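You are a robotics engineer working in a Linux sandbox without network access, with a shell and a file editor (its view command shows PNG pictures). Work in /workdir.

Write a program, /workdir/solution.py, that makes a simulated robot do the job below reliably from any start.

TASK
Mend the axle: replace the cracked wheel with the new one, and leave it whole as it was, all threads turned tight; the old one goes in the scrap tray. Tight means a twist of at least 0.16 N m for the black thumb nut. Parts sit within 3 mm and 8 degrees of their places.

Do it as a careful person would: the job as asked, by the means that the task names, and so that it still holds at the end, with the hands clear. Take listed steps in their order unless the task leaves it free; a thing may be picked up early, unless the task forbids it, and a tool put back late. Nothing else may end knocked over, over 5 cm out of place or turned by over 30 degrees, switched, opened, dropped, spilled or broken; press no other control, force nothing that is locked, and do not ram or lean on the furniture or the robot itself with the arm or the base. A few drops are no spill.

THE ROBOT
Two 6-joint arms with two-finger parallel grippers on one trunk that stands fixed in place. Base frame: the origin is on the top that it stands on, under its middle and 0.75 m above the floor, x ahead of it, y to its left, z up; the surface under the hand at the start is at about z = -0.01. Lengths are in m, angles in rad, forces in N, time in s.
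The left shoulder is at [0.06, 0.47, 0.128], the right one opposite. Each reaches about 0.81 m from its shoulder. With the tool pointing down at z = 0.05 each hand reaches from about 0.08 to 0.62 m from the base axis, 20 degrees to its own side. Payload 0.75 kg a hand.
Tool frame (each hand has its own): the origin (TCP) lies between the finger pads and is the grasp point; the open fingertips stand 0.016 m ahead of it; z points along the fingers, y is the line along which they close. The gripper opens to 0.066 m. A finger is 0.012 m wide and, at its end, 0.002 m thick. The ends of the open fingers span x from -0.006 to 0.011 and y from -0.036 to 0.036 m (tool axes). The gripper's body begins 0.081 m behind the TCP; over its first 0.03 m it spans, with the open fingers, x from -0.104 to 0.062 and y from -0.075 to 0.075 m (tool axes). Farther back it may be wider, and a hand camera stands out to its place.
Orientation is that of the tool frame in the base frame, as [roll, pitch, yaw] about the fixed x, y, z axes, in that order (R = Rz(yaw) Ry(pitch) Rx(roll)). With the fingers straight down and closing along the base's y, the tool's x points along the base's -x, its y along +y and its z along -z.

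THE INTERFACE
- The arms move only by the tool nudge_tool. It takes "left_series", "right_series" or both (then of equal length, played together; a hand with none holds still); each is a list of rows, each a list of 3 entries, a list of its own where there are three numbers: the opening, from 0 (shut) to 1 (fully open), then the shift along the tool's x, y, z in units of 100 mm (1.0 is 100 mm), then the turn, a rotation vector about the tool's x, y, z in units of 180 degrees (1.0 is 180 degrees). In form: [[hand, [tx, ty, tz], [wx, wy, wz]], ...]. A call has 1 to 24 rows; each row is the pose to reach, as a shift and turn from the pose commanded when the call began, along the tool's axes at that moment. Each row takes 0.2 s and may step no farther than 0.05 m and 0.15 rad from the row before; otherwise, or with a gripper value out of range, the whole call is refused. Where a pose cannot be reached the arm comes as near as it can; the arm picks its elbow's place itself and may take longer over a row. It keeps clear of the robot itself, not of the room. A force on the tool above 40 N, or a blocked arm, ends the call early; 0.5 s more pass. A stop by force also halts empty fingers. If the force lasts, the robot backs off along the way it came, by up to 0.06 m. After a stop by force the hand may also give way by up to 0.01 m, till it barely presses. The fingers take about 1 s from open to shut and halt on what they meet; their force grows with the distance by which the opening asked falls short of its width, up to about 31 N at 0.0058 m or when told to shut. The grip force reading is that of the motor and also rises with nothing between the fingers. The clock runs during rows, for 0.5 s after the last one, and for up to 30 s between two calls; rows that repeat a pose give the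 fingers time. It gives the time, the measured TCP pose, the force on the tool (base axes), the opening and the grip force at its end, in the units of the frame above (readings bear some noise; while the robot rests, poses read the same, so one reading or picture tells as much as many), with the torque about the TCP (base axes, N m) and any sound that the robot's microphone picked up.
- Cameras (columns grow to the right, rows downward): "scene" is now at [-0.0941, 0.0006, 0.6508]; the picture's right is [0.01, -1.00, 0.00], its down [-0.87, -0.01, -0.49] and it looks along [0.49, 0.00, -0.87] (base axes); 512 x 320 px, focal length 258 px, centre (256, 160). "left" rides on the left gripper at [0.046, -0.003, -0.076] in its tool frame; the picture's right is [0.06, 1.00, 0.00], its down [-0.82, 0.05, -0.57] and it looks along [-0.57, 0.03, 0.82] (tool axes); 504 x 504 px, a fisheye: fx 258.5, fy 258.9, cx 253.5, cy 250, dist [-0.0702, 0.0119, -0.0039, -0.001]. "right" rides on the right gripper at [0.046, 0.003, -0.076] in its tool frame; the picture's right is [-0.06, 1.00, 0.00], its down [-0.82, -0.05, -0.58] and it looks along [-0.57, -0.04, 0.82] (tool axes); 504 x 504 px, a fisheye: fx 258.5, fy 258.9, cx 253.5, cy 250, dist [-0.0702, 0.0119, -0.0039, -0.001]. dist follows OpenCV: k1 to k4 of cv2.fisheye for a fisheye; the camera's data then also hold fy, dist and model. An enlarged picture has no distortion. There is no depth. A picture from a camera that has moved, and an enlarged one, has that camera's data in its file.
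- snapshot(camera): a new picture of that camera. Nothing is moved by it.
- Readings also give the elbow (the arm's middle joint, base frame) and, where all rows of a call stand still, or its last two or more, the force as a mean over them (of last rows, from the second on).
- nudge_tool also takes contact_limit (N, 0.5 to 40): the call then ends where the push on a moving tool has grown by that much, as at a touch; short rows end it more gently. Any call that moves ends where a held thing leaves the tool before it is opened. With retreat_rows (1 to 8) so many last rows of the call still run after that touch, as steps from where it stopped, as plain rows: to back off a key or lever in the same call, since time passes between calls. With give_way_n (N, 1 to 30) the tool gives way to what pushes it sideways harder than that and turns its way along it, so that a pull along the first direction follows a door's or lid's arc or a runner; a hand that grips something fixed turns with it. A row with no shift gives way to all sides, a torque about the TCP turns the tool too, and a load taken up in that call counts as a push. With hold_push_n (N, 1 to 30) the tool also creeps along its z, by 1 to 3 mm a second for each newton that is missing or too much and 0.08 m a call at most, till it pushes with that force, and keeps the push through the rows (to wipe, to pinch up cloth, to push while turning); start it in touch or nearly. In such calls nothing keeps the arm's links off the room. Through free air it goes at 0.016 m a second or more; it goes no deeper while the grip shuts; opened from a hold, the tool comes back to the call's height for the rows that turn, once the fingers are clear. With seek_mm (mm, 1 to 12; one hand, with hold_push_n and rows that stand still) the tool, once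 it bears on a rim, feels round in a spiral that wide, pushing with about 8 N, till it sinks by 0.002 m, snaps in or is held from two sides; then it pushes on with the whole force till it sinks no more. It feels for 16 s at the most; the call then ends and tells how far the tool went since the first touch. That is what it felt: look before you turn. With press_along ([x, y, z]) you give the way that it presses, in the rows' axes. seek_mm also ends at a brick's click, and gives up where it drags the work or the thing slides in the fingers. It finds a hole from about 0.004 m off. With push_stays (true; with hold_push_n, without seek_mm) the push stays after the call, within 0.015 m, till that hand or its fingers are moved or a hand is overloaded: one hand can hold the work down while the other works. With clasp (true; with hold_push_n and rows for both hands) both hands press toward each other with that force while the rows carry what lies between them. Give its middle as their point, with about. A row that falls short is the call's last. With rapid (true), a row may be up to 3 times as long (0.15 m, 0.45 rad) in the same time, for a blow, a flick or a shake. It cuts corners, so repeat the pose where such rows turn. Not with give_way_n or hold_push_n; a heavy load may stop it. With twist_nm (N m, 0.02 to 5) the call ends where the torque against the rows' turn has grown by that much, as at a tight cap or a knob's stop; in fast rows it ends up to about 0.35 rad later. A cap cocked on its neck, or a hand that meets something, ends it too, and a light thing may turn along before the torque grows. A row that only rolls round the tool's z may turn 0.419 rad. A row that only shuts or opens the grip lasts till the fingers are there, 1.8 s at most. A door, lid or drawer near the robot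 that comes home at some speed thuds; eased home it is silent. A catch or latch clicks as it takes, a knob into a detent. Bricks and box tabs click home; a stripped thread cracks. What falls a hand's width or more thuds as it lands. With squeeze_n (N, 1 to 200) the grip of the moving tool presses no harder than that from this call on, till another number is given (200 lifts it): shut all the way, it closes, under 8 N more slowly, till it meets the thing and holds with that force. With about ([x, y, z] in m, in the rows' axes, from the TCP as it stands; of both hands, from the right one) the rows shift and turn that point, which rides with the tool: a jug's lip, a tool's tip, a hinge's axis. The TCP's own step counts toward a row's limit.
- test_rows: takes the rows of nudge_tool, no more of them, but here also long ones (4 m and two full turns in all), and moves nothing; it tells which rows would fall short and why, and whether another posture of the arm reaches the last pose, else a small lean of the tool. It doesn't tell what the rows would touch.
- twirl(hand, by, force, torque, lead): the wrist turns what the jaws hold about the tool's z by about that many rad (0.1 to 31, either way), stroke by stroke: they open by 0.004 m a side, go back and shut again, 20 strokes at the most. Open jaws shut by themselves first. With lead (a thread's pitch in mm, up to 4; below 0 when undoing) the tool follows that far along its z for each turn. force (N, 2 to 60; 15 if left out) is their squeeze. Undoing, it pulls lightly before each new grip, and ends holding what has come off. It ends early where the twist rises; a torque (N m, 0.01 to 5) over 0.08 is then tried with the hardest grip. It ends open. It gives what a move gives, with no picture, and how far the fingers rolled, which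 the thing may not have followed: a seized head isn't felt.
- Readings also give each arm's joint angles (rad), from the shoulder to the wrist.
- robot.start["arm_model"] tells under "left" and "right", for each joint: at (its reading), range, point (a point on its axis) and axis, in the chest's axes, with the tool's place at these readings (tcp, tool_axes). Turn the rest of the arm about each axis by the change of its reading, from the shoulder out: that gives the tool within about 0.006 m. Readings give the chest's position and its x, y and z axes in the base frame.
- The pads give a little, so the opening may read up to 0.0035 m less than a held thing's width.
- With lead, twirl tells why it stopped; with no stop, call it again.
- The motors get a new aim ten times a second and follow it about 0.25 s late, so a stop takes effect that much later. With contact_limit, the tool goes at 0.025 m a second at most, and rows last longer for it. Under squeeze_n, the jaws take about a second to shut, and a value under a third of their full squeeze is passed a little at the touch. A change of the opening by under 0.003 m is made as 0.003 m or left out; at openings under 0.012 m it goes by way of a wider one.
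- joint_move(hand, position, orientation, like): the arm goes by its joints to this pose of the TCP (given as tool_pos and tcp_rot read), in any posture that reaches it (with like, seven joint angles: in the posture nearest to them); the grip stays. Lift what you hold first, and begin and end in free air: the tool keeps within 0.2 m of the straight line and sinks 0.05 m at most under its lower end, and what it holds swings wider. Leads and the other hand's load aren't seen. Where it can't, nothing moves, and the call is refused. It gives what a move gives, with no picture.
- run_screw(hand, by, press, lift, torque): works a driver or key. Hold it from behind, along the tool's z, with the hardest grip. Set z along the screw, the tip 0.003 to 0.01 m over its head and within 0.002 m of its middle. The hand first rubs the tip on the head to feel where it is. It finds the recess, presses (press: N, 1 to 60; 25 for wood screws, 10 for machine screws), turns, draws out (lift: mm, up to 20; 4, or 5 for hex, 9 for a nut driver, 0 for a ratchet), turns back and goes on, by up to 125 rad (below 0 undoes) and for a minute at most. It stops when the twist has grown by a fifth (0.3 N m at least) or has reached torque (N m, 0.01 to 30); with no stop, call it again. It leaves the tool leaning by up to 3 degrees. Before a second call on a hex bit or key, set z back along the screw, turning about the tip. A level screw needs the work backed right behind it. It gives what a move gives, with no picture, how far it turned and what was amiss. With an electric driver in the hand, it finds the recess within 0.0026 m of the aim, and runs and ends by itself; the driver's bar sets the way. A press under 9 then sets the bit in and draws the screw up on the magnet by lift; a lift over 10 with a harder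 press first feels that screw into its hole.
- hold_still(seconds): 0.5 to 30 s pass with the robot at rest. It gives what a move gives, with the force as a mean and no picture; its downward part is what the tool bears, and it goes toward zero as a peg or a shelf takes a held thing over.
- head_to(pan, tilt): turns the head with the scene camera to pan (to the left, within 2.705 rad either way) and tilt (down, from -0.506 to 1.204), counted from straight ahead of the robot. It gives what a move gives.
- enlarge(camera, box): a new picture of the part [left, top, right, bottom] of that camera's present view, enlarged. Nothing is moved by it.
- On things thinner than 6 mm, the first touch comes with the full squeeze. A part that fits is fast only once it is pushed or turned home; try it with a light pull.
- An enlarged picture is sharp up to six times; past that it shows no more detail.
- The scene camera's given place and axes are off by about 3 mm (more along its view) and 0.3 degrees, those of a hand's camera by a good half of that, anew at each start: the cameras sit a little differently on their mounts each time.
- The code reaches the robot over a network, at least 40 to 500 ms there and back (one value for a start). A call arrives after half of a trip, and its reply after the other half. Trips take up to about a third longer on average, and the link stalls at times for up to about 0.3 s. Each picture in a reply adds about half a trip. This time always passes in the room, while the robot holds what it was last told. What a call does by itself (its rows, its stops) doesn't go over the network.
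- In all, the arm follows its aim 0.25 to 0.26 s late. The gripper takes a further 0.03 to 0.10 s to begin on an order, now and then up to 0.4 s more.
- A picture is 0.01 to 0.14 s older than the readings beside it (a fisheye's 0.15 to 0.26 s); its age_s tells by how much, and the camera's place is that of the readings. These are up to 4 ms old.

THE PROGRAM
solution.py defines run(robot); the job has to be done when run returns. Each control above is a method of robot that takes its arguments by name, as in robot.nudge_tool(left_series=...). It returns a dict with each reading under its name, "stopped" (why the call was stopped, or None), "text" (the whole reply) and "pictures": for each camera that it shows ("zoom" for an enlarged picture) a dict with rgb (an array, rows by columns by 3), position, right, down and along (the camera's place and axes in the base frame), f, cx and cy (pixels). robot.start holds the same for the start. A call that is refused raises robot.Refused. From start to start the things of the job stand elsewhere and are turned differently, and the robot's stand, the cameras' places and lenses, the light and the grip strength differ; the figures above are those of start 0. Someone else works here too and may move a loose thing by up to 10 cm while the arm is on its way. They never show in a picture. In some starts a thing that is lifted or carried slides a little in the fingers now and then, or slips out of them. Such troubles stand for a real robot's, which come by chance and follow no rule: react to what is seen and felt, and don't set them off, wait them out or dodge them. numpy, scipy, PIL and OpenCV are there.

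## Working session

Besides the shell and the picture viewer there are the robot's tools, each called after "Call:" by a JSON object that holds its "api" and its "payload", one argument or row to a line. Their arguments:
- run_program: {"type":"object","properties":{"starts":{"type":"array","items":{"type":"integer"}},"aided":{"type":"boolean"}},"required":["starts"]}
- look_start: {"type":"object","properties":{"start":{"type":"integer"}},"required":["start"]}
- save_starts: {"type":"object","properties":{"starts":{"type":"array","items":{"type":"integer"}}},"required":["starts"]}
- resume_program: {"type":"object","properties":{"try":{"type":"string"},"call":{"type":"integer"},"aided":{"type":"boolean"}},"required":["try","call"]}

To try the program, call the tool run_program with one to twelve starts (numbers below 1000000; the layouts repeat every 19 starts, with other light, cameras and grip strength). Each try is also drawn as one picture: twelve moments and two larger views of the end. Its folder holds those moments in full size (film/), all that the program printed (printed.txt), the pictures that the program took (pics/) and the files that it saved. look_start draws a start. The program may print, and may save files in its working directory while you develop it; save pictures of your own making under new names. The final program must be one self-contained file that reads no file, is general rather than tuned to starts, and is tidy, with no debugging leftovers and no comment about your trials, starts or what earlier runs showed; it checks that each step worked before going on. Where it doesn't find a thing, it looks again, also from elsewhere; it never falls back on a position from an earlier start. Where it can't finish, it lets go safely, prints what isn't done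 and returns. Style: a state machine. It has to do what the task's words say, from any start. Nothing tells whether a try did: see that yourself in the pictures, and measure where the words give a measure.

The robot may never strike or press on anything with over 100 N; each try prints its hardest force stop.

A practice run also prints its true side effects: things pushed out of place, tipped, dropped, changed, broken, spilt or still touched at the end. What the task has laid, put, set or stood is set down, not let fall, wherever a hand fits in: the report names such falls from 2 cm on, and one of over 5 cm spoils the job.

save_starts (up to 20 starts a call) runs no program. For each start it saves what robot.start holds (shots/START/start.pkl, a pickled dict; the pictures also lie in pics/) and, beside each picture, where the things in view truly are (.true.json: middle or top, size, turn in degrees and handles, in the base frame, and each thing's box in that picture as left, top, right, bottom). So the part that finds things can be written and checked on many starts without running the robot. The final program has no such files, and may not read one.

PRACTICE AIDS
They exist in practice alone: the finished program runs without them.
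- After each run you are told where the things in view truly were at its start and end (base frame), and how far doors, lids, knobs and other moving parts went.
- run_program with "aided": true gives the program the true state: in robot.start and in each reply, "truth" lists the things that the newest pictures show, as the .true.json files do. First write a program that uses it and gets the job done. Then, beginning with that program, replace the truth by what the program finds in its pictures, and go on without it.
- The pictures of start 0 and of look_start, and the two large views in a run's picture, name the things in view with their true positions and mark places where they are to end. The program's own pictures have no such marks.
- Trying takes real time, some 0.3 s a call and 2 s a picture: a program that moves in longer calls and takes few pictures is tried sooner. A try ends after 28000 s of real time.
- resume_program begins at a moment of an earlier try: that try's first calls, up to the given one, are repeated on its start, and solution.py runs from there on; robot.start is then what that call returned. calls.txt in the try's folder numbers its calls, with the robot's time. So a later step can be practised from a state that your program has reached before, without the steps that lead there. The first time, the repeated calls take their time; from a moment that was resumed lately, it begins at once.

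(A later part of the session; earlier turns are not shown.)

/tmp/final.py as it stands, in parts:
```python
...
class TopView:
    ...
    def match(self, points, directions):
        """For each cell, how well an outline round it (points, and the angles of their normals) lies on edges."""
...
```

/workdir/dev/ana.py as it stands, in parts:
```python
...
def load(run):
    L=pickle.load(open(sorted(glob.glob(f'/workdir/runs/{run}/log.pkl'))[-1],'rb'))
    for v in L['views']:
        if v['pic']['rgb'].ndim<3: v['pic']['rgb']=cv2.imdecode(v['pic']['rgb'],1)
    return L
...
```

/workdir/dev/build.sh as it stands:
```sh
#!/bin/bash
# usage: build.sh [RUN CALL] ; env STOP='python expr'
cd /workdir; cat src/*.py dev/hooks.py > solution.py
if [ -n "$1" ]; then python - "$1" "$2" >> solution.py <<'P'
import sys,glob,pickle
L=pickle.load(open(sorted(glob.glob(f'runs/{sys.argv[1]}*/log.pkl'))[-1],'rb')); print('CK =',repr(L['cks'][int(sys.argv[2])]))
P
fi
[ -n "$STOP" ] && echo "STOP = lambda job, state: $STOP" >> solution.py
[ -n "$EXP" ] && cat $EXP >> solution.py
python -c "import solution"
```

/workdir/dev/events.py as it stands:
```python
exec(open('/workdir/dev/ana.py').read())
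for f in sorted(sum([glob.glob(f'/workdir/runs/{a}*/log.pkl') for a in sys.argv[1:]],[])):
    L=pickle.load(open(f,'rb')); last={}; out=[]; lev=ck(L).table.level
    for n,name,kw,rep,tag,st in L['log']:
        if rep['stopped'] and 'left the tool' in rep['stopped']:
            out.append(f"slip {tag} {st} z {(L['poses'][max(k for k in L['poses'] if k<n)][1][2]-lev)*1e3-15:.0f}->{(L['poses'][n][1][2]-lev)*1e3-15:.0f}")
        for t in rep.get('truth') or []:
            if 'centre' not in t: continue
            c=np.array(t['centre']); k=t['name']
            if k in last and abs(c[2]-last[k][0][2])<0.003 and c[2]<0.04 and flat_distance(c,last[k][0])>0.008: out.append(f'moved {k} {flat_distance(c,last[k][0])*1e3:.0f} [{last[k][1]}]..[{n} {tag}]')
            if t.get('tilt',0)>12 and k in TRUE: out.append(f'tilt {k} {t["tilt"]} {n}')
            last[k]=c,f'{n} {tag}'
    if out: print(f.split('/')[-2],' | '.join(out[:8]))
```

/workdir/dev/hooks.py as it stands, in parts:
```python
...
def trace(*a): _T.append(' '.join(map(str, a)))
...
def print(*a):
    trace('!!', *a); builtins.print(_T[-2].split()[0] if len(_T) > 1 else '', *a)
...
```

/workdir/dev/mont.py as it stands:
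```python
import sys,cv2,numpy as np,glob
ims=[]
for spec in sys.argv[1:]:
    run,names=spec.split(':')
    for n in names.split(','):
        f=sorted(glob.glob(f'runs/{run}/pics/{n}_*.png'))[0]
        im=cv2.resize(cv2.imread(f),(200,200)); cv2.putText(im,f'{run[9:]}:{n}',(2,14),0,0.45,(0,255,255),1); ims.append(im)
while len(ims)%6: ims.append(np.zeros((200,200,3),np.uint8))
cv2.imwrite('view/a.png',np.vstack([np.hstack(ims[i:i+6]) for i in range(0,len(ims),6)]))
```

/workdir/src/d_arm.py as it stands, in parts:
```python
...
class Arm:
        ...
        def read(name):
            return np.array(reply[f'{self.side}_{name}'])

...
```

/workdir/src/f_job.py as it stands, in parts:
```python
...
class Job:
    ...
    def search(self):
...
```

View /workdir/view/a.png

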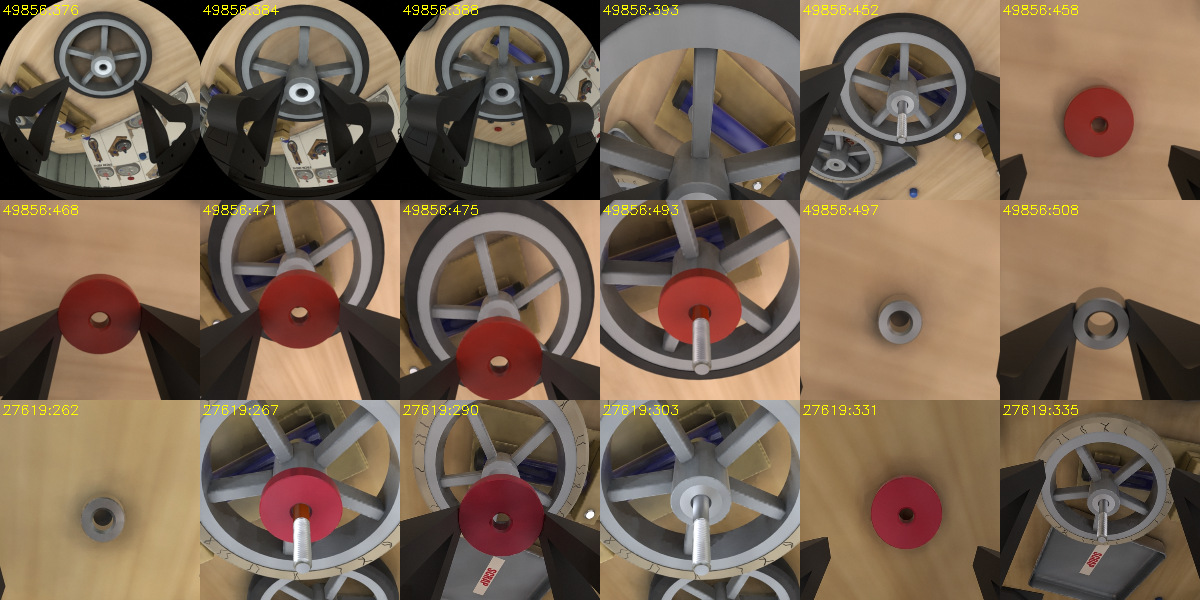

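Call:
{"api": "run_program", "payload": {
  "starts": [12402,64044,3815,51193,56823,79718,376,91304,58477,35008,94673,30084]
}}

```text
start 12402: the program ran to its end; ended at 1069 s after 729 calls; force stops 0; side effects: none; picture: runs/037_start12402/film.png
truly, at the start (base frame, m): new wheel middle [0.291, 0.218, 0.013], turned 79.0 degrees; red dust shield middle [0.213, 0.035, 0.099], turned -90.0 degrees; black thumb nut middle [0.213, 0.035, 0.121], turned -90.0 degrees; blue axle cap middle [0.213, 0.035, 0.141], turned -90.0 degrees; cracked wheel middle [0.213, 0.035, 0.073], turned -90.0 degrees; scrap tray top [0.285, -0.142, -0.004], turned -75.0 degrees; scrap tray middle [0.285, -0.142, 0.008], turned -75.0 degrees; wheel leaflet middle [0.592, 0.119, 0.125], turned -90.0 degrees
truly, at the end (base frame, m): new wheel middle [0.213, 0.035, 0.073], turned 57.0 degrees; red dust shield middle [0.213, 0.034, 0.099], turned 95.0 degrees; black thumb nut middle [0.213, 0.035, 0.121], turned 39.0 degrees; blue axle cap middle [0.213, 0.035, 0.141], turned -92.0 degrees; cracked wheel middle [0.285, -0.145, 0.017], turned -109.0 degrees; scrap tray top [0.285, -0.142, -0.004], turned -75.0 degrees; scrap tray middle [0.285, -0.142, 0.008], turned -75.0 degrees; wheel leaflet middle [0.592, 0.119, 0.125], turned -90.0 degrees

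start 64044: the program ran to its end; ended at 1305 s after 749 calls; force stops 0; side effects: none; picture: runs/037_start64044/film.png
truly, at the start (base frame, m): new wheel middle [0.291, 0.218, 0.015], turned 79.0 degrees; red dust shield middle [0.213, 0.035, 0.101], turned -90.0 degrees; black thumb nut middle [0.213, 0.035, 0.123], turned -90.0 degrees; blue axle cap middle [0.213, 0.035, 0.143], turned -90.0 degrees; cracked wheel middle [0.213, 0.035, 0.075], turned -90.0 degrees; scrap tray top [0.285, -0.142, -0.002], turned -75.0 degrees; wheel leaflet middle [0.592, 0.119, 0.127], turned -90.0 degrees
truly, at the end (base frame, m): new wheel middle [0.213, 0.035, 0.075], turned 56.0 degrees; red dust shield middle [0.212, 0.034, 0.101], turned -87.0 degrees; steel spacer middle [0.213, 0.034, 0.11], turned -94.0 degrees; black thumb nut middle [0.213, 0.035, 0.123], turned 60.0 degrees; blue axle cap middle [0.213, 0.035, 0.143], turned -109.0 degrees; cracked wheel middle [0.285, -0.147, 0.019], turned -108.0 degrees; scrap tray top [0.285, -0.142, -0.002], turned -75.0 degrees; scrap tray middle [0.285, -0.142, 0.01], turned -75.0 degrees; wheel leaflet middle [0.592, 0.119, 0.127], turned -90.0 degrees

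start 3815: the program ran to its end; ended at 1105 s after 742 calls; force stops 0; side effects: none; picture: runs/037_start3815/film.png
truly, at the start (base frame, m): new wheel middle [0.173, 0.299, 0.02], turned 111.0 degrees; red dust shield middle [0.243, 0.002, 0.105], turned -90.0 degrees; black thumb nut middle [0.243, 0.002, 0.127], turned -90.0 degrees; blue axle cap middle [0.243, 0.002, 0.147], turned -90.0 degrees; cracked wheel middle [0.243, 0.002, 0.08], turned -90.0 degrees; scrap tray top [0.167, -0.232, 0.003], turned -75.0 degrees; scrap tray middle [0.167, -0.232, 0.015], turned -75.0 degrees; wheel leaflet middle [0.606, 0.039, 0.131], turned -91.0 degrees
truly, at the end (base frame, m): new wheel middle [0.243, 0.002, 0.08], turned 123.0 degrees; red dust shield middle [0.244, 0.002, 0.105], turned -93.0 degrees; steel spacer middle [0.244, 0.002, 0.115], turned -88.0 degrees; black thumb nut middle [0.243, 0.002, 0.127], turned 64.0 degrees; blue axle cap middle [0.243, 0.002, 0.147], turned -90.0 degrees; cracked wheel middle [0.167, -0.231, 0.024], turned -94.0 degrees; scrap tray top [0.167, -0.232, 0.003], turned -75.0 degrees; scrap tray middle [0.167, -0.232, 0.015], turned -75.0 degrees

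start 51193: the program ran to its end; ended at 1114 s after 702 calls; force stops 0; side effects: none; picture: runs/037_start51193/film.png
truly, at the start (base frame, m): new wheel middle [0.273, 0.278, 0.015], turned -121.0 degrees; red dust shield middle [0.218, -0.013, 0.1], turned -94.0 degrees; black thumb nut middle [0.218, -0.013, 0.122], turned -94.0 degrees; blue axle cap middle [0.218, -0.013, 0.142], turned -94.0 degrees; cracked wheel middle [0.218, -0.013, 0.075], turned -94.0 degrees; scrap tray top [0.249, -0.298, -0.002], turned -84.0 degrees; scrap tray middle [0.249, -0.298, 0.01], turned -84.0 degrees; wheel leaflet middle [0.562, 0.06, 0.126], turned -85.0 degrees
truly, at the end (base frame, m): new wheel middle [0.217, -0.013, 0.075], turned -150.0 degrees; red dust shield middle [0.217, -0.013, 0.1], turned -93.0 degrees; steel spacer middle [0.217, -0.013, 0.11], turned -94.0 degrees; black thumb nut middle [0.218, -0.013, 0.122], turned 60.0 degrees; blue axle cap middle [0.218, -0.013, 0.142], turned -88.0 degrees; cracked wheel middle [0.251, -0.299, 0.019], turned -123.0 degrees; scrap tray top [0.249, -0.298, -0.002], turned -84.0 degrees; scrap tray middle [0.249, -0.298, 0.01], turned -84.0 degrees; wheel leaflet middle [0.562, 0.06, 0.126], turned -85.0 degrees

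start 56823: the program ran to its end; ended at 1411 s after 780 calls; force stops 0; side effects: none; picture: runs/037_start56823/film.png
truly, at the start (base frame, m): new wheel middle [0.255, 0.277, 0.013], turned -38.0 degrees; red dust shield middle [0.28, -0.003, 0.099], turned -92.0 degrees; black thumb nut middle [0.28, -0.003, 0.121], turned -92.0 degrees; blue axle cap middle [0.28, -0.003, 0.141], turned -92.0 degrees; cracked wheel middle [0.28, -0.003, 0.073], turned -92.0 degrees; scrap tray top [0.297, -0.301, -0.004], turned -70.0 degrees; scrap tray middle [0.297, -0.301, 0.008], turned -70.0 degrees; wheel leaflet middle [0.618, 0.074, 0.125], turned -78.0 degrees
truly, at the end (base frame, m): new wheel middle [0.28, -0.003, 0.073], turned 93.0 degrees; red dust shield middle [0.281, -0.003, 0.099], turned -97.0 degrees; steel spacer middle [0.28, -0.003, 0.108], turned 131.0 degrees; black thumb nut middle [0.28, -0.003, 0.121], turned 62.0 degrees; blue axle cap middle [0.28, -0.003, 0.141], turned -86.0 degrees; cracked wheel middle [0.293, -0.301, 0.017], turned -121.0 degrees; scrap tray top [0.297, -0.301, -0.004], turned -70.0 degrees; scrap tray middle [0.297, -0.301, 0.008], turned -70.0 degrees; wheel leaflet middle [0.618, 0.074, 0.125], turned -78.0 degrees
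GRIP_ON_AXLE: the fingers closed to 8 mm instead of 20 mm

start 79718: the program ran to its end; ended at 1245 s after 723 calls; force stops 0; side effects: none; picture: runs/037_start79718/film.png
truly, at the start (base frame, m): new wheel middle [0.255, 0.277, 0.015], turned -38.0 degrees; red dust shield middle [0.28, -0.003, 0.101], turned -92.0 degrees; black thumb nut middle [0.28, -0.003, 0.123], turned -92.0 degrees; blue axle cap middle [0.28, -0.003, 0.143], turned -92.0 degrees; cracked wheel middle [0.28, -0.003, 0.075], turned -92.0 degrees; scrap tray top [0.297, -0.301, -0.002], turned -70.0 degrees; scrap tray middle [0.297, -0.301, 0.01], turned -70.0 degrees; wheel leaflet middle [0.618, 0.074, 0.127], turned -78.0 degrees
truly, at the end (base frame, m): new wheel middle [0.28, -0.003, 0.075], turned -54.0 degrees; red dust shield middle [0.28, -0.003, 0.101], turned 110.0 degrees; steel spacer middle [0.281, -0.003, 0.11], turned -88.0 degrees; black thumb nut middle [0.28, -0.003, 0.123], turned 55.0 degrees; blue axle cap middle [0.28, -0.003, 0.143], turned -92.0 degrees; cracked wheel middle [0.297, -0.3, 0.019], turned -122.0 degrees; scrap tray top [0.297, -0.301, -0.002], turned -70.0 degrees; scrap tray middle [0.297, -0.301, 0.01], turned -70.0 degrees; wheel leaflet middle [0.618, 0.074, 0.127], turned -78.0 degrees

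start 376: the program ran to its end; ended at 1114 s after 721 calls; force stops 0; side effects: none; picture: runs/037_start376/film.png
truly, at the start (base frame, m): new wheel middle [0.173, 0.299, 0.011], turned 111.0 degrees; red dust shield middle [0.243, 0.002, 0.097], turned -90.0 degrees; black thumb nut middle [0.243, 0.002, 0.119], turned -90.0 degrees; blue axle cap middle [0.243, 0.002, 0.139], turned -90.0 degrees; cracked wheel middle [0.243, 0.002, 0.071], turned -90.0 degrees; scrap tray top [0.167, -0.232, -0.006], turned -75.0 degrees; scrap tray middle [0.167, -0.232, 0.006], turned -75.0 degrees; wheel leaflet middle [0.606, 0.039, 0.123], turned -91.0 degrees
truly, at the end (base frame, m): new wheel middle [0.243, 0.002, 0.071], turned -114.0 degrees; red dust shield middle [0.243, 0.002, 0.097], turned -95.0 degrees; steel spacer middle [0.244, 0.002, 0.106], turned -88.0 degrees; black thumb nut middle [0.243, 0.002, 0.119], turned 54.0 degrees; blue axle cap middle [0.243, 0.002, 0.139], turned -90.0 degrees; cracked wheel middle [0.167, -0.233, 0.015], turned -93.0 degrees; scrap tray top [0.167, -0.232, -0.006], turned -75.0 degrees; scrap tray middle [0.167, -0.232, 0.006], turned -75.0 degrees

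start 91304: the program ran to its end; ended at 1016 s after 702 calls; force stops 0; side effects: none; picture: runs/037_start91304/film.png
truly, at the start (base frame, m): new wheel middle [0.284, 0.242, 0.014], turned 138.0 degrees; red dust shield middle [0.251, -0.027, 0.1], turned -103.0 degrees; black thumb nut middle [0.251, -0.027, 0.122], turned -103.0 degrees; blue axle cap middle [0.251, -0.027, 0.142], turned -103.0 degrees; cracked wheel middle [0.251, -0.027, 0.074], turned -103.0 degrees; scrap tray top [0.185, -0.242, -0.003], turned -95.0 degrees; scrap tray middle [0.185, -0.242, 0.009], turned -95.0 degrees; wheel leaflet middle [0.592, -0.101, 0.126], turned -104.0 degrees
truly, at the end (base frame, m): new wheel middle [0.251, -0.027, 0.074], turned 114.0 degrees; red dust shield middle [0.251, -0.027, 0.1], turned -103.0 degrees; steel spacer middle [0.251, -0.027, 0.109], turned -116.0 degrees; black thumb nut middle [0.251, -0.027, 0.122], turned 49.0 degrees; blue axle cap middle [0.251, -0.027, 0.142], turned -91.0 degrees; cracked wheel middle [0.187, -0.244, 0.018], turned -109.0 degrees; scrap tray top [0.185, -0.242, -0.003], turned -95.0 degrees; scrap tray middle [0.185, -0.242, 0.009], turned -95.0 degrees; wheel leaflet middle [0.592, -0.101, 0.126], turned -104.0 degrees

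start 58477: the program ran to its end; ended at 1247 s after 715 calls; force stops 0; side effects: none; picture: runs/037_start58477/film.png
truly, at the start (base frame, m): new wheel middle [0.291, 0.218, 0.018], turned 79.0 degrees; red dust shield middle [0.213, 0.035, 0.104], turned -90.0 degrees; black thumb nut middle [0.213, 0.035, 0.126], turned -90.0 degrees; blue axle cap middle [0.213, 0.035, 0.146], turned -90.0 degrees; cracked wheel middle [0.213, 0.035, 0.078], turned -90.0 degrees; scrap tray top [0.285, -0.142, 0.001], turned -75.0 degrees; wheel leaflet middle [0.592, 0.119, 0.13], turned -90.0 degrees; scrap tray middle [0.285, -0.142, 0.013], turned -75.0 degrees
truly, at the end (base frame, m): new wheel middle [0.213, 0.034, 0.078], turned 59.0 degrees; red dust shield middle [0.213, 0.035, 0.104], turned -85.0 degrees; steel spacer middle [0.213, 0.035, 0.113], turned -89.0 degrees; black thumb nut middle [0.213, 0.035, 0.126], turned 60.0 degrees; blue axle cap middle [0.213, 0.035, 0.146], turned -93.0 degrees; cracked wheel middle [0.282, -0.148, 0.022], turned -108.0 degrees; scrap tray top [0.285, -0.142, 0.001], turned -75.0 degrees; scrap tray middle [0.285, -0.142, 0.013], turned -75.0 degrees; wheel leaflet middle [0.592, 0.119, 0.13], turned -90.0 degrees

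start 35008: the program ran to its end; ended at 1353 s after 734 calls; force stops 0; side effects: none; picture: runs/037_start35008/film.png
truly, at the start (base frame, m): new wheel middle [0.21, 0.181, 0.018], turned -47.0 degrees; red dust shield middle [0.242, 0.011, 0.103], turned -95.0 degrees; black thumb nut middle [0.242, 0.011, 0.125], turned -95.0 degrees; blue axle cap middle [0.242, 0.011, 0.145], turned -95.0 degrees; cracked wheel middle [0.242, 0.011, 0.078], turned -95.0 degrees; scrap tray top [0.182, -0.256, 0.001], turned -98.0 degrees; scrap tray middle [0.182, -0.256, 0.013], turned -98.0 degrees; wheel leaflet middle [0.552, -0.098, 0.129], turned -111.0 degrees
truly, at the end (base frame, m): new wheel middle [0.242, 0.012, 0.078], turned -52.0 degrees; red dust shield middle [0.242, 0.012, 0.103], turned -95.0 degrees; steel spacer middle [0.243, 0.012, 0.113], turned -91.0 degrees; black thumb nut middle [0.242, 0.011, 0.125], turned 40.0 degrees; blue axle cap middle [0.242, 0.011, 0.145], turned -91.0 degrees; cracked wheel middle [0.181, -0.254, 0.022], turned 133.0 degrees; scrap tray top [0.182, -0.256, 0.001], turned -98.0 degrees; scrap tray middle [0.182, -0.256, 0.013], turned -98.0 degrees; wheel leaflet middle [0.552, -0.098, 0.129], turned -111.0 degrees

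start 94673: the program ran to its end; ended at 1117 s after 735 calls; force stops 0; side effects: none; picture: runs/037_start94673/film.png
truly, at the start (base frame, m): new wheel middle [0.173, 0.299, 0.016], turned 111.0 degrees; red dust shield middle [0.243, 0.002, 0.101], turned -90.0 degrees; black thumb nut middle [0.243, 0.002, 0.123], turned -90.0 degrees; blue axle cap middle [0.243, 0.002, 0.143], turned -90.0 degrees; cracked wheel middle [0.243, 0.002, 0.076], turned -90.0 degrees; scrap tray top [0.167, -0.232, -0.001], turned -75.0 degrees; scrap tray middle [0.167, -0.232, 0.011], turned -75.0 degrees; wheel leaflet middle [0.606, 0.039, 0.127], turned -91.0 degrees
truly, at the end (base frame, m): new wheel middle [0.243, 0.003, 0.076], turned -118.0 degrees; red dust shield middle [0.244, 0.002, 0.101], turned -92.0 degrees; steel spacer middle [0.244, 0.003, 0.111], turned -88.0 degrees; black thumb nut middle [0.243, 0.002, 0.123], turned 53.0 degrees; blue axle cap middle [0.243, 0.002, 0.143], turned -90.0 degrees; cracked wheel middle [0.167, -0.234, 0.02], turned -93.0 degrees; scrap tray top [0.167, -0.232, -0.001], turned -75.0 degrees; scrap tray middle [0.167, -0.232, 0.011], turned -75.0 degrees

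start 30084: the program ran to its end; ended at 1048 s after 720 calls; force stops 0; side effects: none; picture: runs/037_start30084/film.png
truly, at the start (base frame, m): new wheel middle [0.273, 0.278, 0.016], turned -121.0 degrees; red dust shield middle [0.218, -0.013, 0.102], turned -94.0 degrees; black thumb nut middle [0.218, -0.013, 0.124], turned -94.0 degrees; blue axle cap middle [0.218, -0.013, 0.144], turned -94.0 degrees; cracked wheel middle [0.218, -0.013, 0.076], turned -94.0 degrees; scrap tray top [0.249, -0.298, -0.001], turned -84.0 degrees; scrap tray middle [0.249, -0.298, 0.011], turned -84.0 degrees; wheel leaflet middle [0.562, 0.06, 0.128], turned -85.0 degrees
truly, at the end (base frame, m): new wheel middle [0.218, -0.013, 0.076], turned -149.0 degrees; red dust shield middle [0.217, -0.013, 0.102], turned -96.0 degrees; steel spacer middle [0.218, -0.014, 0.111], turned -94.0 degrees; black thumb nut middle [0.218, -0.013, 0.124], turned 50.0 degrees; blue axle cap middle [0.218, -0.013, 0.144], turned -89.0 degrees; cracked wheel middle [0.251, -0.296, 0.02], turned -123.0 degrees; scrap tray top [0.249, -0.298, -0.001], turned -84.0 degrees; scrap tray middle [0.249, -0.298, 0.011], turned -84.0 degrees; wheel leaflet middle [0.562, 0.06, 0.128], turned -85.0 degrees
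```

```bash
cd /workdir && for r in 12402 56823; do echo == $r; grep -v nudge runs/037_start$r/calls.txt | awk '$1>150{printf "%s%s ", $1, substr($4,1,1)}'; echo; ls runs/037_start$r/pics | grep png | tail -n +32 | tr '\n' ' ' | sed 's/.png//g;s/_zoom//g' | cut -c1-1200; echo; done
```

```text
== 12402
162e 165e 184e 188e 204e 207e 227e 231e 245e 249e 269e 273e 299s 302s 323s 329s 338s 341s 344e 397e 401e 411e 414e 419e 464e 468e 478e 481e 487e 520e 524e 536e 539e 543e 571e 667e 671e 681e 684e 690e 710e 726e 
193 196 216 221 238 241 262 266 281 286 306 311 338_right 342_right 363_right 370_left 379_left 382_left 386 440 444 455 458 463 509 514 524 527 533 567 571 584 587 591 620 720 725 735 738 744 764 781 

== 56823
167e 172e 192e 196e 218e 220e 222e 224e 227s 229s 231s 234s 236s 238s 239s 244e 249e 264e 268e 287e 291e 310s 313s 336s 342s 346s 348s 350s 353s 355s 357s 358s 363s 372s 376s 380e 430e 435e 444e 447e 451e 485e 490e 500e 503e 505e 537e 550e 552e 556e 587e 591e 602e 605e 611e 634e 719e 724e 735e 738e 740e 759e 777e 
202 207 228 233 256 258 260 263 266_right 268_right 270_right 273_left 276_left 278_left 279_scene 284 289 305 310 329 334 354_right 357_right 381_right 387_left 392_left 394_left 396_left 399_right 401_right 403_right 404_scene 409_left 418_left 423_left 427 478 483 493 496 500 535 540 551 554 556 589 602 604 608 640 644 655 659 665 688 777 782 793 796 799 818 836 
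```

```bash
cd /workdir && python dev/mont.py 037_start12402:567,620,720,764,781,509 037_start56823:202,228,233,256,258,284,289,387,409,589,602,604
```

```text
(no output)
```

View /workdir/view/a.png

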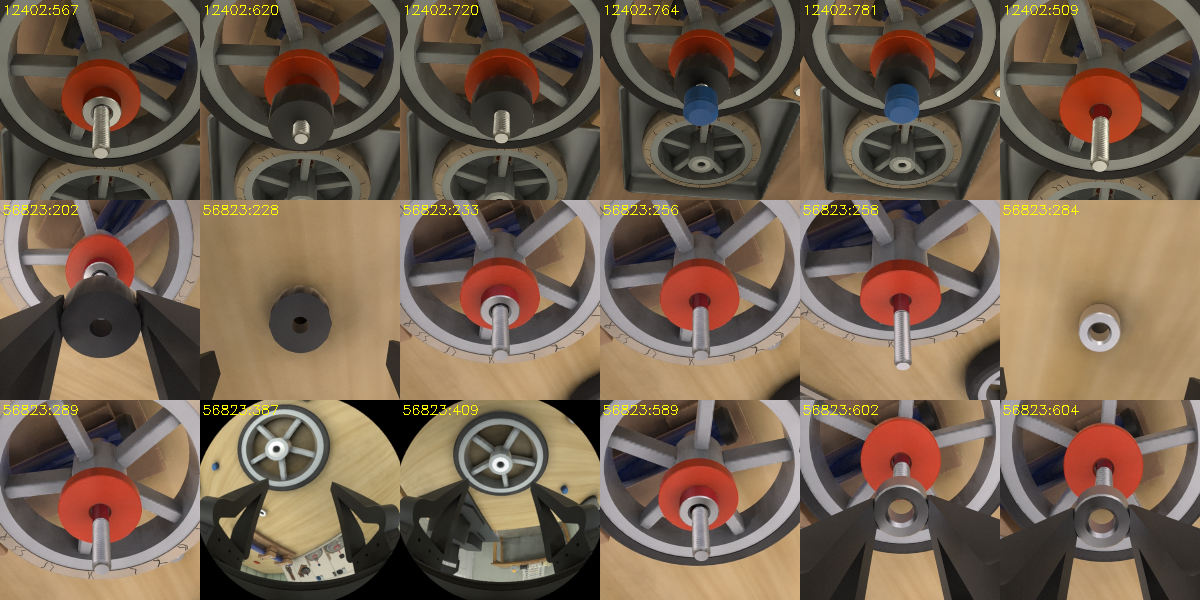

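```bash
cd /workdir && python - <<'E'
import glob,re,collections,numpy as np
D=collections.defaultdict(list)
for f in sorted(glob.glob('runs/0[23]*/trace.txt')):
    if int(f[5:8])<29: continue
    L=open(f).read().split('\n'); st=None; prev=None
    for l in L:
        m=re.match(r'\[(\d+)\] t=\d+ (\w+) (.*)',l)
        if m: prev=st; st=(m[2],m[3])
        m=re.search(r'on axle \(array\(\[(.*)\]\), (.*)\)',l)
        if m and prev: D[(st[1],prev[0])].append(float(m[2]))
for k,v in sorted(D.items()):
    v=np.sort(v); print(k,len(v),'low',v[:3],'med',np.median(v).round(1),'top',v[-5:])
E
python dev/events.py 029 030 031 032 033 034 2>&1 | cut -c1-150
```

```text
('axle cap', 'PRESS_HOME') 42 low [0.  0.1 0.1] med 0.5 top [1.3 1.3 1.3 1.3 1.4]
('axle cap', 'PUT_ON') 42 low [0.4 1.  1. ] med 1.6 top [2.3 2.6 2.6 2.8 2.9]
('axle cap', 'SURVEY') 46 low [0.1 0.2 0.2] med 0.4 top [0.6 0.6 0.6 0.7 0.7]
('cracked wheel', 'SEARCH') 44 low [-0.2 -0.2 -0.2] med 0.1 top [0.3 0.4 0.4 0.4 0.4]
('dust shield', 'PUT_ON') 44 low [-1.2 -0.3 -0.3] med 0.8 top [1.6 1.6 1.9 2.  2.1]
('dust shield', 'RECOVER') 1 low [-0.1] med -0.1 top [-0.1]
('dust shield', 'SEARCH') 45 low [-0.8 -0.7 -0.7] med 0.3 top [0.6 0.6 0.7 0.8 0.8]
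('new wheel', 'PUT_ON') 44 low [-0.1  0.   0.1] med 0.6 top [0.9 1.  1.1 1.1 1.2]
('spacer', 'PUT_ON') 42 low [-1.7 -1.5 -1.5] med -0.2 top [0.7 1.1 1.2 1.4 1.5]
('spacer', 'SEARCH') 45 low [-1.3 -1.3 -1.2] med -0.7 top [-0.2 -0.2 -0.2 -0.1 -0.1]
('thumb nut', 'PUT_ON') 42 low [7.5 7.6 7.7] med 8.4 top [8.8 8.8 8.9 8.9 9.1]
('thumb nut', 'SEARCH') 46 low [-0.   0.1  0.1] med 0.6 top [0.8 0.8 0.8 0.8 0.9]
('thumb nut', 'TIGHTEN') 42 low [-0.3 -0.1  0.1] med 0.8 top [1.3 1.3 1.4 1.4 1.5]
Traceback (most recent call last):
  File "/workdir/dev/events.py", line 1, in <module>
    exec(open('/workdir/dev/ana.py').read())
    ~~~~^^^^^^^^^^^^^^^^^^^^^^^^^^^^^^^^^^^^
  File "<string>", line 3, in <module>
  File "/workdir/dev/mont.py", line 4, in <module>
    run,names=spec.split(':')
    ^^^^^^^^^
ValueError: not enough values to unpack (expected 2, got 1)
```

```bash
cd /workdir && mv dev/mont.py dev/picsheet.py && head -5 dev/ana.py | cut -c1-200; grep -n "mont" dev/*.py | cut -c1-160 | head; ls dev/__pycache__ 2>/dev/null
```

```text
import sys; sys.path.insert(0,'/workdir/dev')
import pickle, glob, numpy as np, cv2
from mont import mont
src=''.join(open(f).read() for f in sorted(glob.glob('/workdir/src/*.py')))
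exec(compile(src,'core','exec'))
dev/ana.py:3:from mont import mont
dev/pv.py:4:mont([cv2.resize(up(v['pic']),(380,380)) for v in V],'/workdir/view/a.png',cols=min(len(V),4),labels=[f"{v['n']} {v['tag']}" for v in V])
dev/util.py:4:from mont import mont
```

```bash
cd /workdir && cat > dev/mont.py <<'E'
import cv2, numpy as np
def mont(ims, path, cols=4, labels=None):
    ims=[np.ascontiguousarray(np.asarray(i,np.uint8)[...,::-1]) for i in ims]
    for im,l in zip(ims,labels or []): cv2.putText(im,str(l),(2,14),0,0.45,(0,255,255),1)
    while len(ims)%cols: ims.append(np.zeros_like(ims[0]))
    cv2.imwrite(path,np.vstack([np.hstack(ims[i:i+cols]) for i in range(0,len(ims),cols)]))
E
python dev/events.py 029 030 031 032 033 034 2>&1 | cut -c1-150
```

```text
032_start102 moved steel spacer 79 [436 SEARCH spacer]..[437 SEARCH spacer] | moved steel spacer 13 [437 SEARCH spacer]..[438 SEARCH spacer] | tilt st
032_start103 tilt cracked wheel 13 266 | tilt cracked wheel 13 267
032_start104 slip SET_ASIDE spacer set_aside/set_down/settle/move z 53->11 | moved red dust shield 65 [401 SEARCH dust shield]..[402 SEARCH dust shiel
032_start109 moved new wheel 58 [291 SEARCH new wheel]..[292 SEARCH new wheel] | moved new wheel 30 [292 SEARCH new wheel]..[293 SEARCH new wheel] | s
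032_start112 slip PICK_UP new wheel pick_up/move z 25->76 | moved new wheel 9 [317 PICK_UP new wheel]..[318 PICK_UP new wheel]
033_start118 slip PUT_ON new wheel put_on/travel/move z 71->152 | moved new wheel 76 [467 SEARCH new wheel]..[468 SEARCH new wheel]
033_start119 moved new wheel 66 [325 SEARCH new wheel]..[326 SEARCH new wheel] | moved new wheel 23 [326 SEARCH new wheel]..[327 SEARCH new wheel]
033_start120 moved black thumb nut 71 [537 SEARCH thumb nut]..[538 SEARCH thumb nut]
033_start16 moved red dust shield 19 [429 SEARCH dust shield]..[430 SEARCH dust shield] | moved red dust shield 41 [430 SEARCH dust shield]..[431 SEAR
034_start121 moved steel spacer 54 [470 SEARCH spacer]..[471 SEARCH spacer]
034_start130 slip LIFT_OFF dust shield lift_off/correct z 138->140 | tilt cracked wheel 13 356 | tilt cracked wheel 13 357
```

```bash
cd /workdir && ls runs/037_start56823/pics | grep scene.png; python - <<'E'
import cv2,numpy as np,glob
fs=sorted(glob.glob('runs/037_start56823/pics/*_scene.png'))
ims=[]
for f in fs[1:4]:
    im=cv2.imread(f)[40:300,40:440].copy(); cv2.putText(im,f[-13:-4],(2,14),0,0.5,(0,255,255),1); ims.append(im)
fl=sorted(glob.glob('runs/037_start56823/film/*.png')); print(fl[5:10])
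row2=[cv2.resize(cv2.imread(f),(400,260)) for f in fl[6:9]]
cv2.imwrite('view/a.png',np.vstack([np.hstack(ims),np.hstack(row2)]))
E
sed -n '239p;336p;342p;358p' runs/037_start56823/calls.txt
```

```text
000_scene.png
072_scene.png
279_scene.png
404_scene.png
['runs/037_start56823/film/05_362s.png', 'runs/037_start56823/film/06_480s.png', 'runs/037_start56823/film/07_683s.png', 'runs/037_start56823/film/08_801s.png', 'runs/037_start56823/film/09_985s.png']
239 480.1 s snapshot
336 638.0 s snapshot
342 651.2 s snapshot
358 683.1 s snapshot
```

View /workdir/view/a.png

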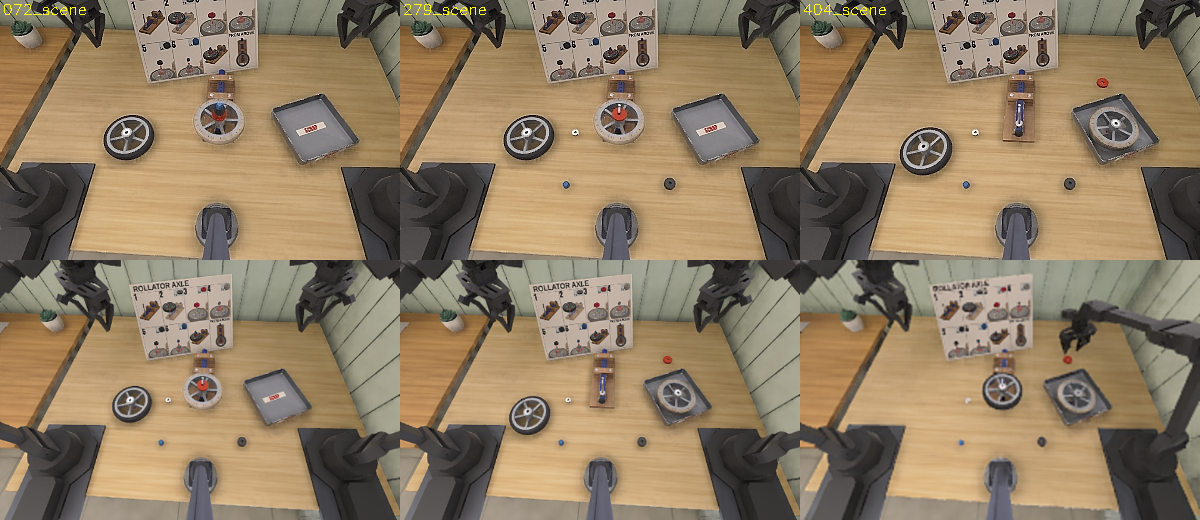

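```bash
cd /workdir && sed -n '196,218p' runs/037_start56823/calls.txt | tr '\n' ';' ; cat > solution.py <<'E'
def run(robot):
    s = robot.start
    for side in ('left', 'right'):
        print(side, s[side + '_tool_pos'], s[side + '_gripper_width'], s[side + '_ft_force'])
    print([l for l in s['text'].splitlines() if l.startswith('heard')])
    for cam in ('left', 'right', 'scene'):
        r = robot.snapshot(camera=cam)
        print(cam, [(t['name'], t['centre']) for t in r.get('truth') or [] if 'spacer' in t['name'] or 'new' in t['name']])
E
```

```text
196 406.0 s enlarge;197 408.6 s nudge_tool;198 410.5 s nudge_tool;199 412.7 s nudge_tool;200 413.8 s nudge_tool;201 415.2 s nudge_tool;202 416.3 s nudge_tool;203 417.5 s nudge_tool;204 418.6 s nudge_tool;205 419.7 s nudge_tool;206 420.8 s nudge_tool;207 421.9 s nudge_tool;208 423.0 s nudge_tool;209 424.1 s nudge_tool;210 425.1 s nudge_tool;211 426.3 s nudge_tool;212 428.2 s nudge_tool;213 429.2 s nudge_tool;214 431.1 s nudge_tool;215 433.3 s nudge_tool;216 435.1 s nudge_tool;217 437.1 s nudge_tool;218 437.5 s enlarge;
```

Call:
{"api": "resume_program", "payload": {
  "try": "037_start56823",
  "call": 205,
  "aided": true
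}}

```text
start 56823: the program ran to its end; ended at 422 s after 3 calls; force stops 0; side effects: none; picture: runs/038_start56823/film.png
truly, at the start (base frame, m): new wheel middle [0.255, 0.277, 0.013], turned -38.0 degrees; red dust shield middle [0.28, -0.003, 0.099], turned -92.0 degrees; black thumb nut middle [0.28, -0.003, 0.121], turned -92.0 degrees; blue axle cap middle [0.28, -0.003, 0.141], turned -92.0 degrees; cracked wheel middle [0.28, -0.003, 0.073], turned -92.0 degrees; scrap tray top [0.297, -0.301, -0.004], turned -70.0 degrees; scrap tray middle [0.297, -0.301, 0.008], turned -70.0 degrees; wheel leaflet middle [0.618, 0.074, 0.125], turned -78.0 degrees
truly, at the end (base frame, m): new wheel middle [0.255, 0.277, 0.013], turned -38.0 degrees; red dust shield middle [0.28, -0.003, 0.099], turned -91.0 degrees; steel spacer middle [0.275, 0.136, -0.003], turned 107.0 degrees; black thumb nut middle [0.114, -0.147, -0.001], turned 76.0 degrees; blue axle cap middle [0.107, 0.143, 0.0], turned -103.0 degrees; cracked wheel middle [0.28, -0.003, 0.073], turned -92.0 degrees; scrap tray top [0.297, -0.301, -0.004], turned -70.0 degrees; scrap tray middle [0.297, -0.301, 0.008], turned -70.0 degrees; wheel leaflet middle [0.618, 0.074, 0.125], turned -78.0 degrees
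left [0.3159, 0.2761, 0.3383] 0.0657 [-3.8, 2.4, -3.6]
right [0.2776, 0.0049, 0.1229] 0.0357 [-1.3, -0.7, -1.1]
[]
left [('new wheel', [0.255, 0.277, 0.013]), ('steel spacer', [0.275, 0.136, -0.003])]
right [('new wheel', [0.255, 0.277, 0.013]), ('steel spacer', [0.275, 0.136, -0.003])]
scene [('new wheel', [0.255, 0.277, 0.013]), ('steel spacer', [0.275, 0.136, -0.003])]
```

Call:
{"api": "resume_program", "payload": {
  "try": "037_start56823",
  "call": 199,
  "aided": true
}}

```text
start 56823: the program ran to its end; ended at 415 s after 3 calls; force stops 0; side effects: none; picture: runs/039_start56823/film.png
truly, at the start (base frame, m): new wheel middle [0.255, 0.277, 0.013], turned -38.0 degrees; red dust shield middle [0.28, -0.003, 0.099], turned -92.0 degrees; black thumb nut middle [0.28, -0.003, 0.121], turned -92.0 degrees; blue axle cap middle [0.28, -0.003, 0.141], turned -92.0 degrees; cracked wheel middle [0.28, -0.003, 0.073], turned -92.0 degrees; scrap tray top [0.297, -0.301, -0.004], turned -70.0 degrees; scrap tray middle [0.297, -0.301, 0.008], turned -70.0 degrees; wheel leaflet middle [0.618, 0.074, 0.125], turned -78.0 degrees
truly, at the end (base frame, m): new wheel middle [0.255, 0.277, 0.013], turned -38.0 degrees; red dust shield middle [0.28, -0.003, 0.099], turned -92.0 degrees; steel spacer middle [0.28, -0.003, 0.108], turned -92.0 degrees; black thumb nut middle [0.114, -0.147, -0.001], turned 76.0 degrees; blue axle cap middle [0.107, 0.143, 0.0], turned -103.0 degrees; cracked wheel middle [0.28, -0.003, 0.073], turned -92.0 degrees; scrap tray top [0.297, -0.301, -0.004], turned -70.0 degrees; scrap tray middle [0.297, -0.301, 0.008], turned -70.0 degrees; wheel leaflet middle [0.618, 0.074, 0.125], turned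 -78.0 degrees
left [0.3159, 0.2761, 0.3383] 0.0657 [-3.9, 2.4, -3.6]
right [0.2801, 0.0058, 0.133] 0.0357 [4.1, 11.1, 2.0]
[]
left [('new wheel', [0.255, 0.277, 0.013])]
right [('new wheel', [0.255, 0.277, 0.013]), ('steel spacer', [0.28, -0.003, 0.108])]
scene [('new wheel', [0.255, 0.277, 0.013]), ('steel spacer', [0.28, -0.003, 0.108])]
```

Call:
{"api": "resume_program", "payload": {
  "try": "037_start56823",
  "call": 201,
  "aided": true
}}

```text
start 56823: the program ran to its end; ended at 417 s after 3 calls; force stops 0; side effects: rw shield is still touched; picture: runs/040_start56823/film.png
truly, at the start (base frame, m): new wheel middle [0.255, 0.277, 0.013], turned -38.0 degrees; red dust shield middle [0.28, -0.003, 0.099], turned -92.0 degrees; black thumb nut middle [0.28, -0.003, 0.121], turned -92.0 degrees; blue axle cap middle [0.28, -0.003, 0.141], turned -92.0 degrees; cracked wheel middle [0.28, -0.003, 0.073], turned -92.0 degrees; scrap tray top [0.297, -0.301, -0.004], turned -70.0 degrees; scrap tray middle [0.297, -0.301, 0.008], turned -70.0 degrees; wheel leaflet middle [0.618, 0.074, 0.125], turned -78.0 degrees
truly, at the end (base frame, m): new wheel middle [0.255, 0.277, 0.013], turned -38.0 degrees; red dust shield middle [0.281, -0.003, 0.099], turned -92.0 degrees; steel spacer middle [0.281, -0.003, 0.108], turned -92.0 degrees; black thumb nut middle [0.114, -0.147, -0.001], turned 76.0 degrees; blue axle cap middle [0.107, 0.143, 0.0], turned -103.0 degrees; cracked wheel middle [0.28, -0.003, 0.073], turned -92.0 degrees; scrap tray top [0.297, -0.301, -0.004], turned -70.0 degrees; scrap tray middle [0.297, -0.301, 0.008], turned -70.0 degrees; wheel leaflet middle [0.618, 0.074, 0.125], turned -78.0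 degrees
left [0.3159, 0.2761, 0.3383] 0.0657 [-3.9, 2.4, -3.6]
right [0.2796, 0.0056, 0.119] 0.0357 [3.9, 10.0, 2.5]
[]
left [('new wheel', [0.255, 0.277, 0.013]), ('steel spacer', [0.281, -0.003, 0.108])]
right [('new wheel', [0.255, 0.277, 0.013]), ('steel spacer', [0.281, -0.003, 0.108])]
scene [('new wheel', [0.255, 0.277, 0.013]), ('steel spacer', [0.281, -0.003, 0.108])]
```

```bash
cd /workdir && STOP='len(job.steps)<8 or state is State.RECOVER' dev/build.sh
```

```text
(no output)
```

Call:
{"api": "run_program", "payload": {
  "starts": [56823],
  "aided": true
}}

```text
start 56823: the program ran to its end; ended at 464 s after 239 calls; force stops 0; side effects: none; picture: runs/041_start56823/film.png
truly, at the start (base frame, m): new wheel middle [0.255, 0.277, 0.013], turned -38.0 degrees; red dust shield middle [0.28, -0.003, 0.099], turned -92.0 degrees; black thumb nut middle [0.28, -0.003, 0.121], turned -92.0 degrees; blue axle cap middle [0.28, -0.003, 0.141], turned -92.0 degrees; cracked wheel middle [0.28, -0.003, 0.073], turned -92.0 degrees; scrap tray top [0.297, -0.301, -0.004], turned -70.0 degrees; scrap tray middle [0.297, -0.301, 0.008], turned -70.0 degrees; wheel leaflet middle [0.618, 0.074, 0.125], turned -78.0 degrees
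truly, at the end (base frame, m): new wheel middle [0.255, 0.277, 0.013], turned -38.0 degrees; red dust shield middle [0.28, -0.003, 0.099], turned -95.0 degrees; steel spacer middle [0.501, -0.388, -0.003], turned -148.0 degrees; black thumb nut middle [0.114, -0.147, -0.001], turned 73.0 degrees; blue axle cap middle [0.114, 0.147, 0.0], turned -103.0 degrees; cracked wheel middle [0.28, -0.003, 0.073], turned -92.0 degrees; scrap tray top [0.297, -0.301, -0.004], turned -70.0 degrees; scrap tray middle [0.297, -0.301, 0.008], turned -70.0 degrees; wheel leaflet middle [0.618, 0.074, 0.125], turned -78.0 degrees
[237] END 239 463.6 steps left 7
```

```bash
cd /workdir && python - <<'E'
import pickle,numpy as np
L=pickle.load(open('runs/041_start56823/log.pkl','rb'))
t=0
for n,name,kw,rep,tag,stack in L['log']:
    if 'clock' in rep: dt=rep['clock']-t; t=rep['clock']
    if tag=='GRIP_ON_AXLE spacer':
        P=L['poses'][n]
        print(n,round(dt,1),stack[13:],rep['right_tool_pos'],rep['right_ft_force'],rep['right_gripper_width'],'true',np.round(P[1],4))
E
cat > solution.py <<'E'
def run(robot):
    s = robot.start
    print(s['right_tool_pos'], s['right_tcp_rot'], s['right_gripper_width'], s['right_ft_force'], [l for l in s['text'].splitlines() if l.startswith('heard')])
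    robot.snapshot(camera='right')
E
```

```text
198 3.0 travel/move [0.2779, 0.0052, 0.1727] [-4.1, -10.7, -4.6] 0.066 true [0.2637 0.0006 0.183 ]
199 1.8 grip_part/set_opening [0.2778, 0.0056, 0.1732] [-3.9, -10.4, -3.1] 0.036 true [0.2636 0.001  0.1835]
200 2.1 grip_part/settle/move [0.2786, 0.0064, 0.1332] [4.5, 11.1, 1.6] 0.036 true [0.2645 0.0022 0.1435]
201 1.1 grip_part/settle/correct [0.2781, 0.0053, 0.1341] [3.6, 7.6, -0.6] 0.036 true [0.264  0.0011 0.1444]
202 1.1 grip_part/settle/correct [0.2774, 0.0041, 0.1372] [-0.4, -1.8, -3.2] 0.036 true [ 2.633e-01 -2.000e-04  1.475e-01]
203 1.7 grip_part/settle/move [0.2789, 0.0068, 0.1212] [3.5, 7.3, 1.1] 0.036 true [0.2648 0.0028 0.1315]
204 1.1 grip_part/settle/correct [0.2784, 0.0058, 0.1193] [3.9, 9.9, 1.3] 0.036 true [0.2644 0.0018 0.1296]
205 1.1 grip_part/lower/correct [0.2785, 0.0057, 0.1193] [4.0, 10.8, 3.2] 0.036 true [0.2645 0.0016 0.1295]
206 1.1 grip_part/lower/press [0.2778, 0.0034, 0.1193] [-1.4, -1.5, 0.5] 0.036 true [ 0.2638 -0.0007  0.1295]
207 1.2 grip_part/lower/press [0.2782, 0.0042, 0.119] [0.3, 0.8, 1.4] 0.036 true [2.642e-01 1.000e-04 1.292e-01]
208 1.1 grip_part/lower/press [0.2783, 0.0039, 0.119] [-0.9, -0.4, 1.0] 0.036 true [ 2.643e-01 -2.000e-04  1.292e-01]
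209 1.1 grip_part/lower/press [0.2784, 0.004, 0.1189] [2.2, 7.0, 8.2] 0.036 true [ 2.644e-01 -1.000e-04  1.291e-01]
210 1.1 grip_part/relax [0.2779, 0.0035, 0.1191] [-3.6, -6.6, -2.0] 0.036 true [ 0.2639 -0.0006  0.1293]
211 1.9 grip_part/grip/set_opening [0.2779, 0.0037, 0.1214] [-3.5, -3.0, -0.5] 0.0176 true [ 0.2639 -0.0004  0.1316]
```

Call:
{"api": "resume_program", "payload": {
  "try": "037_start56823",
  "call": 203,
  "aided": true
}}

```text
start 56823: the program ran to its end; ended at 418 s after 1 calls; force stops 0; side effects: none; picture: runs/042_start56823/film.png
truly, at the start (base frame, m): new wheel middle [0.255, 0.277, 0.013], turned -38.0 degrees; red dust shield middle [0.28, -0.003, 0.099], turned -92.0 degrees; black thumb nut middle [0.28, -0.003, 0.121], turned -92.0 degrees; blue axle cap middle [0.28, -0.003, 0.141], turned -92.0 degrees; cracked wheel middle [0.28, -0.003, 0.073], turned -92.0 degrees; scrap tray top [0.297, -0.301, -0.004], turned -70.0 degrees; scrap tray middle [0.297, -0.301, 0.008], turned -70.0 degrees; wheel leaflet middle [0.618, 0.074, 0.125], turned -78.0 degrees
truly, at the end (base frame, m): new wheel middle [0.255, 0.277, 0.013], turned -38.0 degrees; red dust shield middle [0.28, -0.003, 0.099], turned -91.0 degrees; steel spacer middle [0.275, 0.136, -0.003], turned 107.0 degrees; black thumb nut middle [0.114, -0.147, -0.001], turned 76.0 degrees; blue axle cap middle [0.107, 0.143, 0.0], turned -103.0 degrees; cracked wheel middle [0.28, -0.003, 0.073], turned -92.0 degrees; scrap tray top [0.297, -0.301, -0.004], turned -70.0 degrees; scrap tray middle [0.297, -0.301, 0.008], turned -70.0 degrees; wheel leaflet middle [0.618, 0.074, 0.125], turned -78.0 degrees
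[0.2772, 0.0057, 0.123] [3.14, 0.019, -1.962] 0.0357 [0.5, 3.1, 0.5] []
```

Call:
{"api": "resume_program", "payload": {
  "try": "037_start56823",
  "call": 202,
  "aided": true
}}

```text
start 56823: the program ran to its end; ended at 417 s after 1 calls; force stops 0; side effects: none; picture: runs/043_start56823/film.png
truly, at the start (base frame, m): new wheel middle [0.255, 0.277, 0.013], turned -38.0 degrees; red dust shield middle [0.28, -0.003, 0.099], turned -92.0 degrees; black thumb nut middle [0.28, -0.003, 0.121], turned -92.0 degrees; blue axle cap middle [0.28, -0.003, 0.141], turned -92.0 degrees; cracked wheel middle [0.28, -0.003, 0.073], turned -92.0 degrees; scrap tray top [0.297, -0.301, -0.004], turned -70.0 degrees; scrap tray middle [0.297, -0.301, 0.008], turned -70.0 degrees; wheel leaflet middle [0.618, 0.074, 0.125], turned -78.0 degrees
truly, at the end (base frame, m): new wheel middle [0.255, 0.277, 0.013], turned -38.0 degrees; red dust shield middle [0.281, -0.003, 0.099], turned -91.0 degrees; steel spacer middle [0.286, 0.034, 0.055], turned 132.0 degrees; black thumb nut middle [0.114, -0.147, -0.001], turned 76.0 degrees; blue axle cap middle [0.107, 0.143, 0.0], turned -103.0 degrees; cracked wheel middle [0.28, -0.003, 0.073], turned -92.0 degrees; scrap tray top [0.297, -0.301, -0.004], turned -70.0 degrees; scrap tray middle [0.297, -0.301, 0.008], turned -70.0 degrees; wheel leaflet middle [0.618, 0.074, 0.125], turned -78.0 degrees
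[0.2789, 0.0043, 0.119] [-3.138, 0.009, -1.963] 0.0357 [0.9, 3.4, -0.2] []
```

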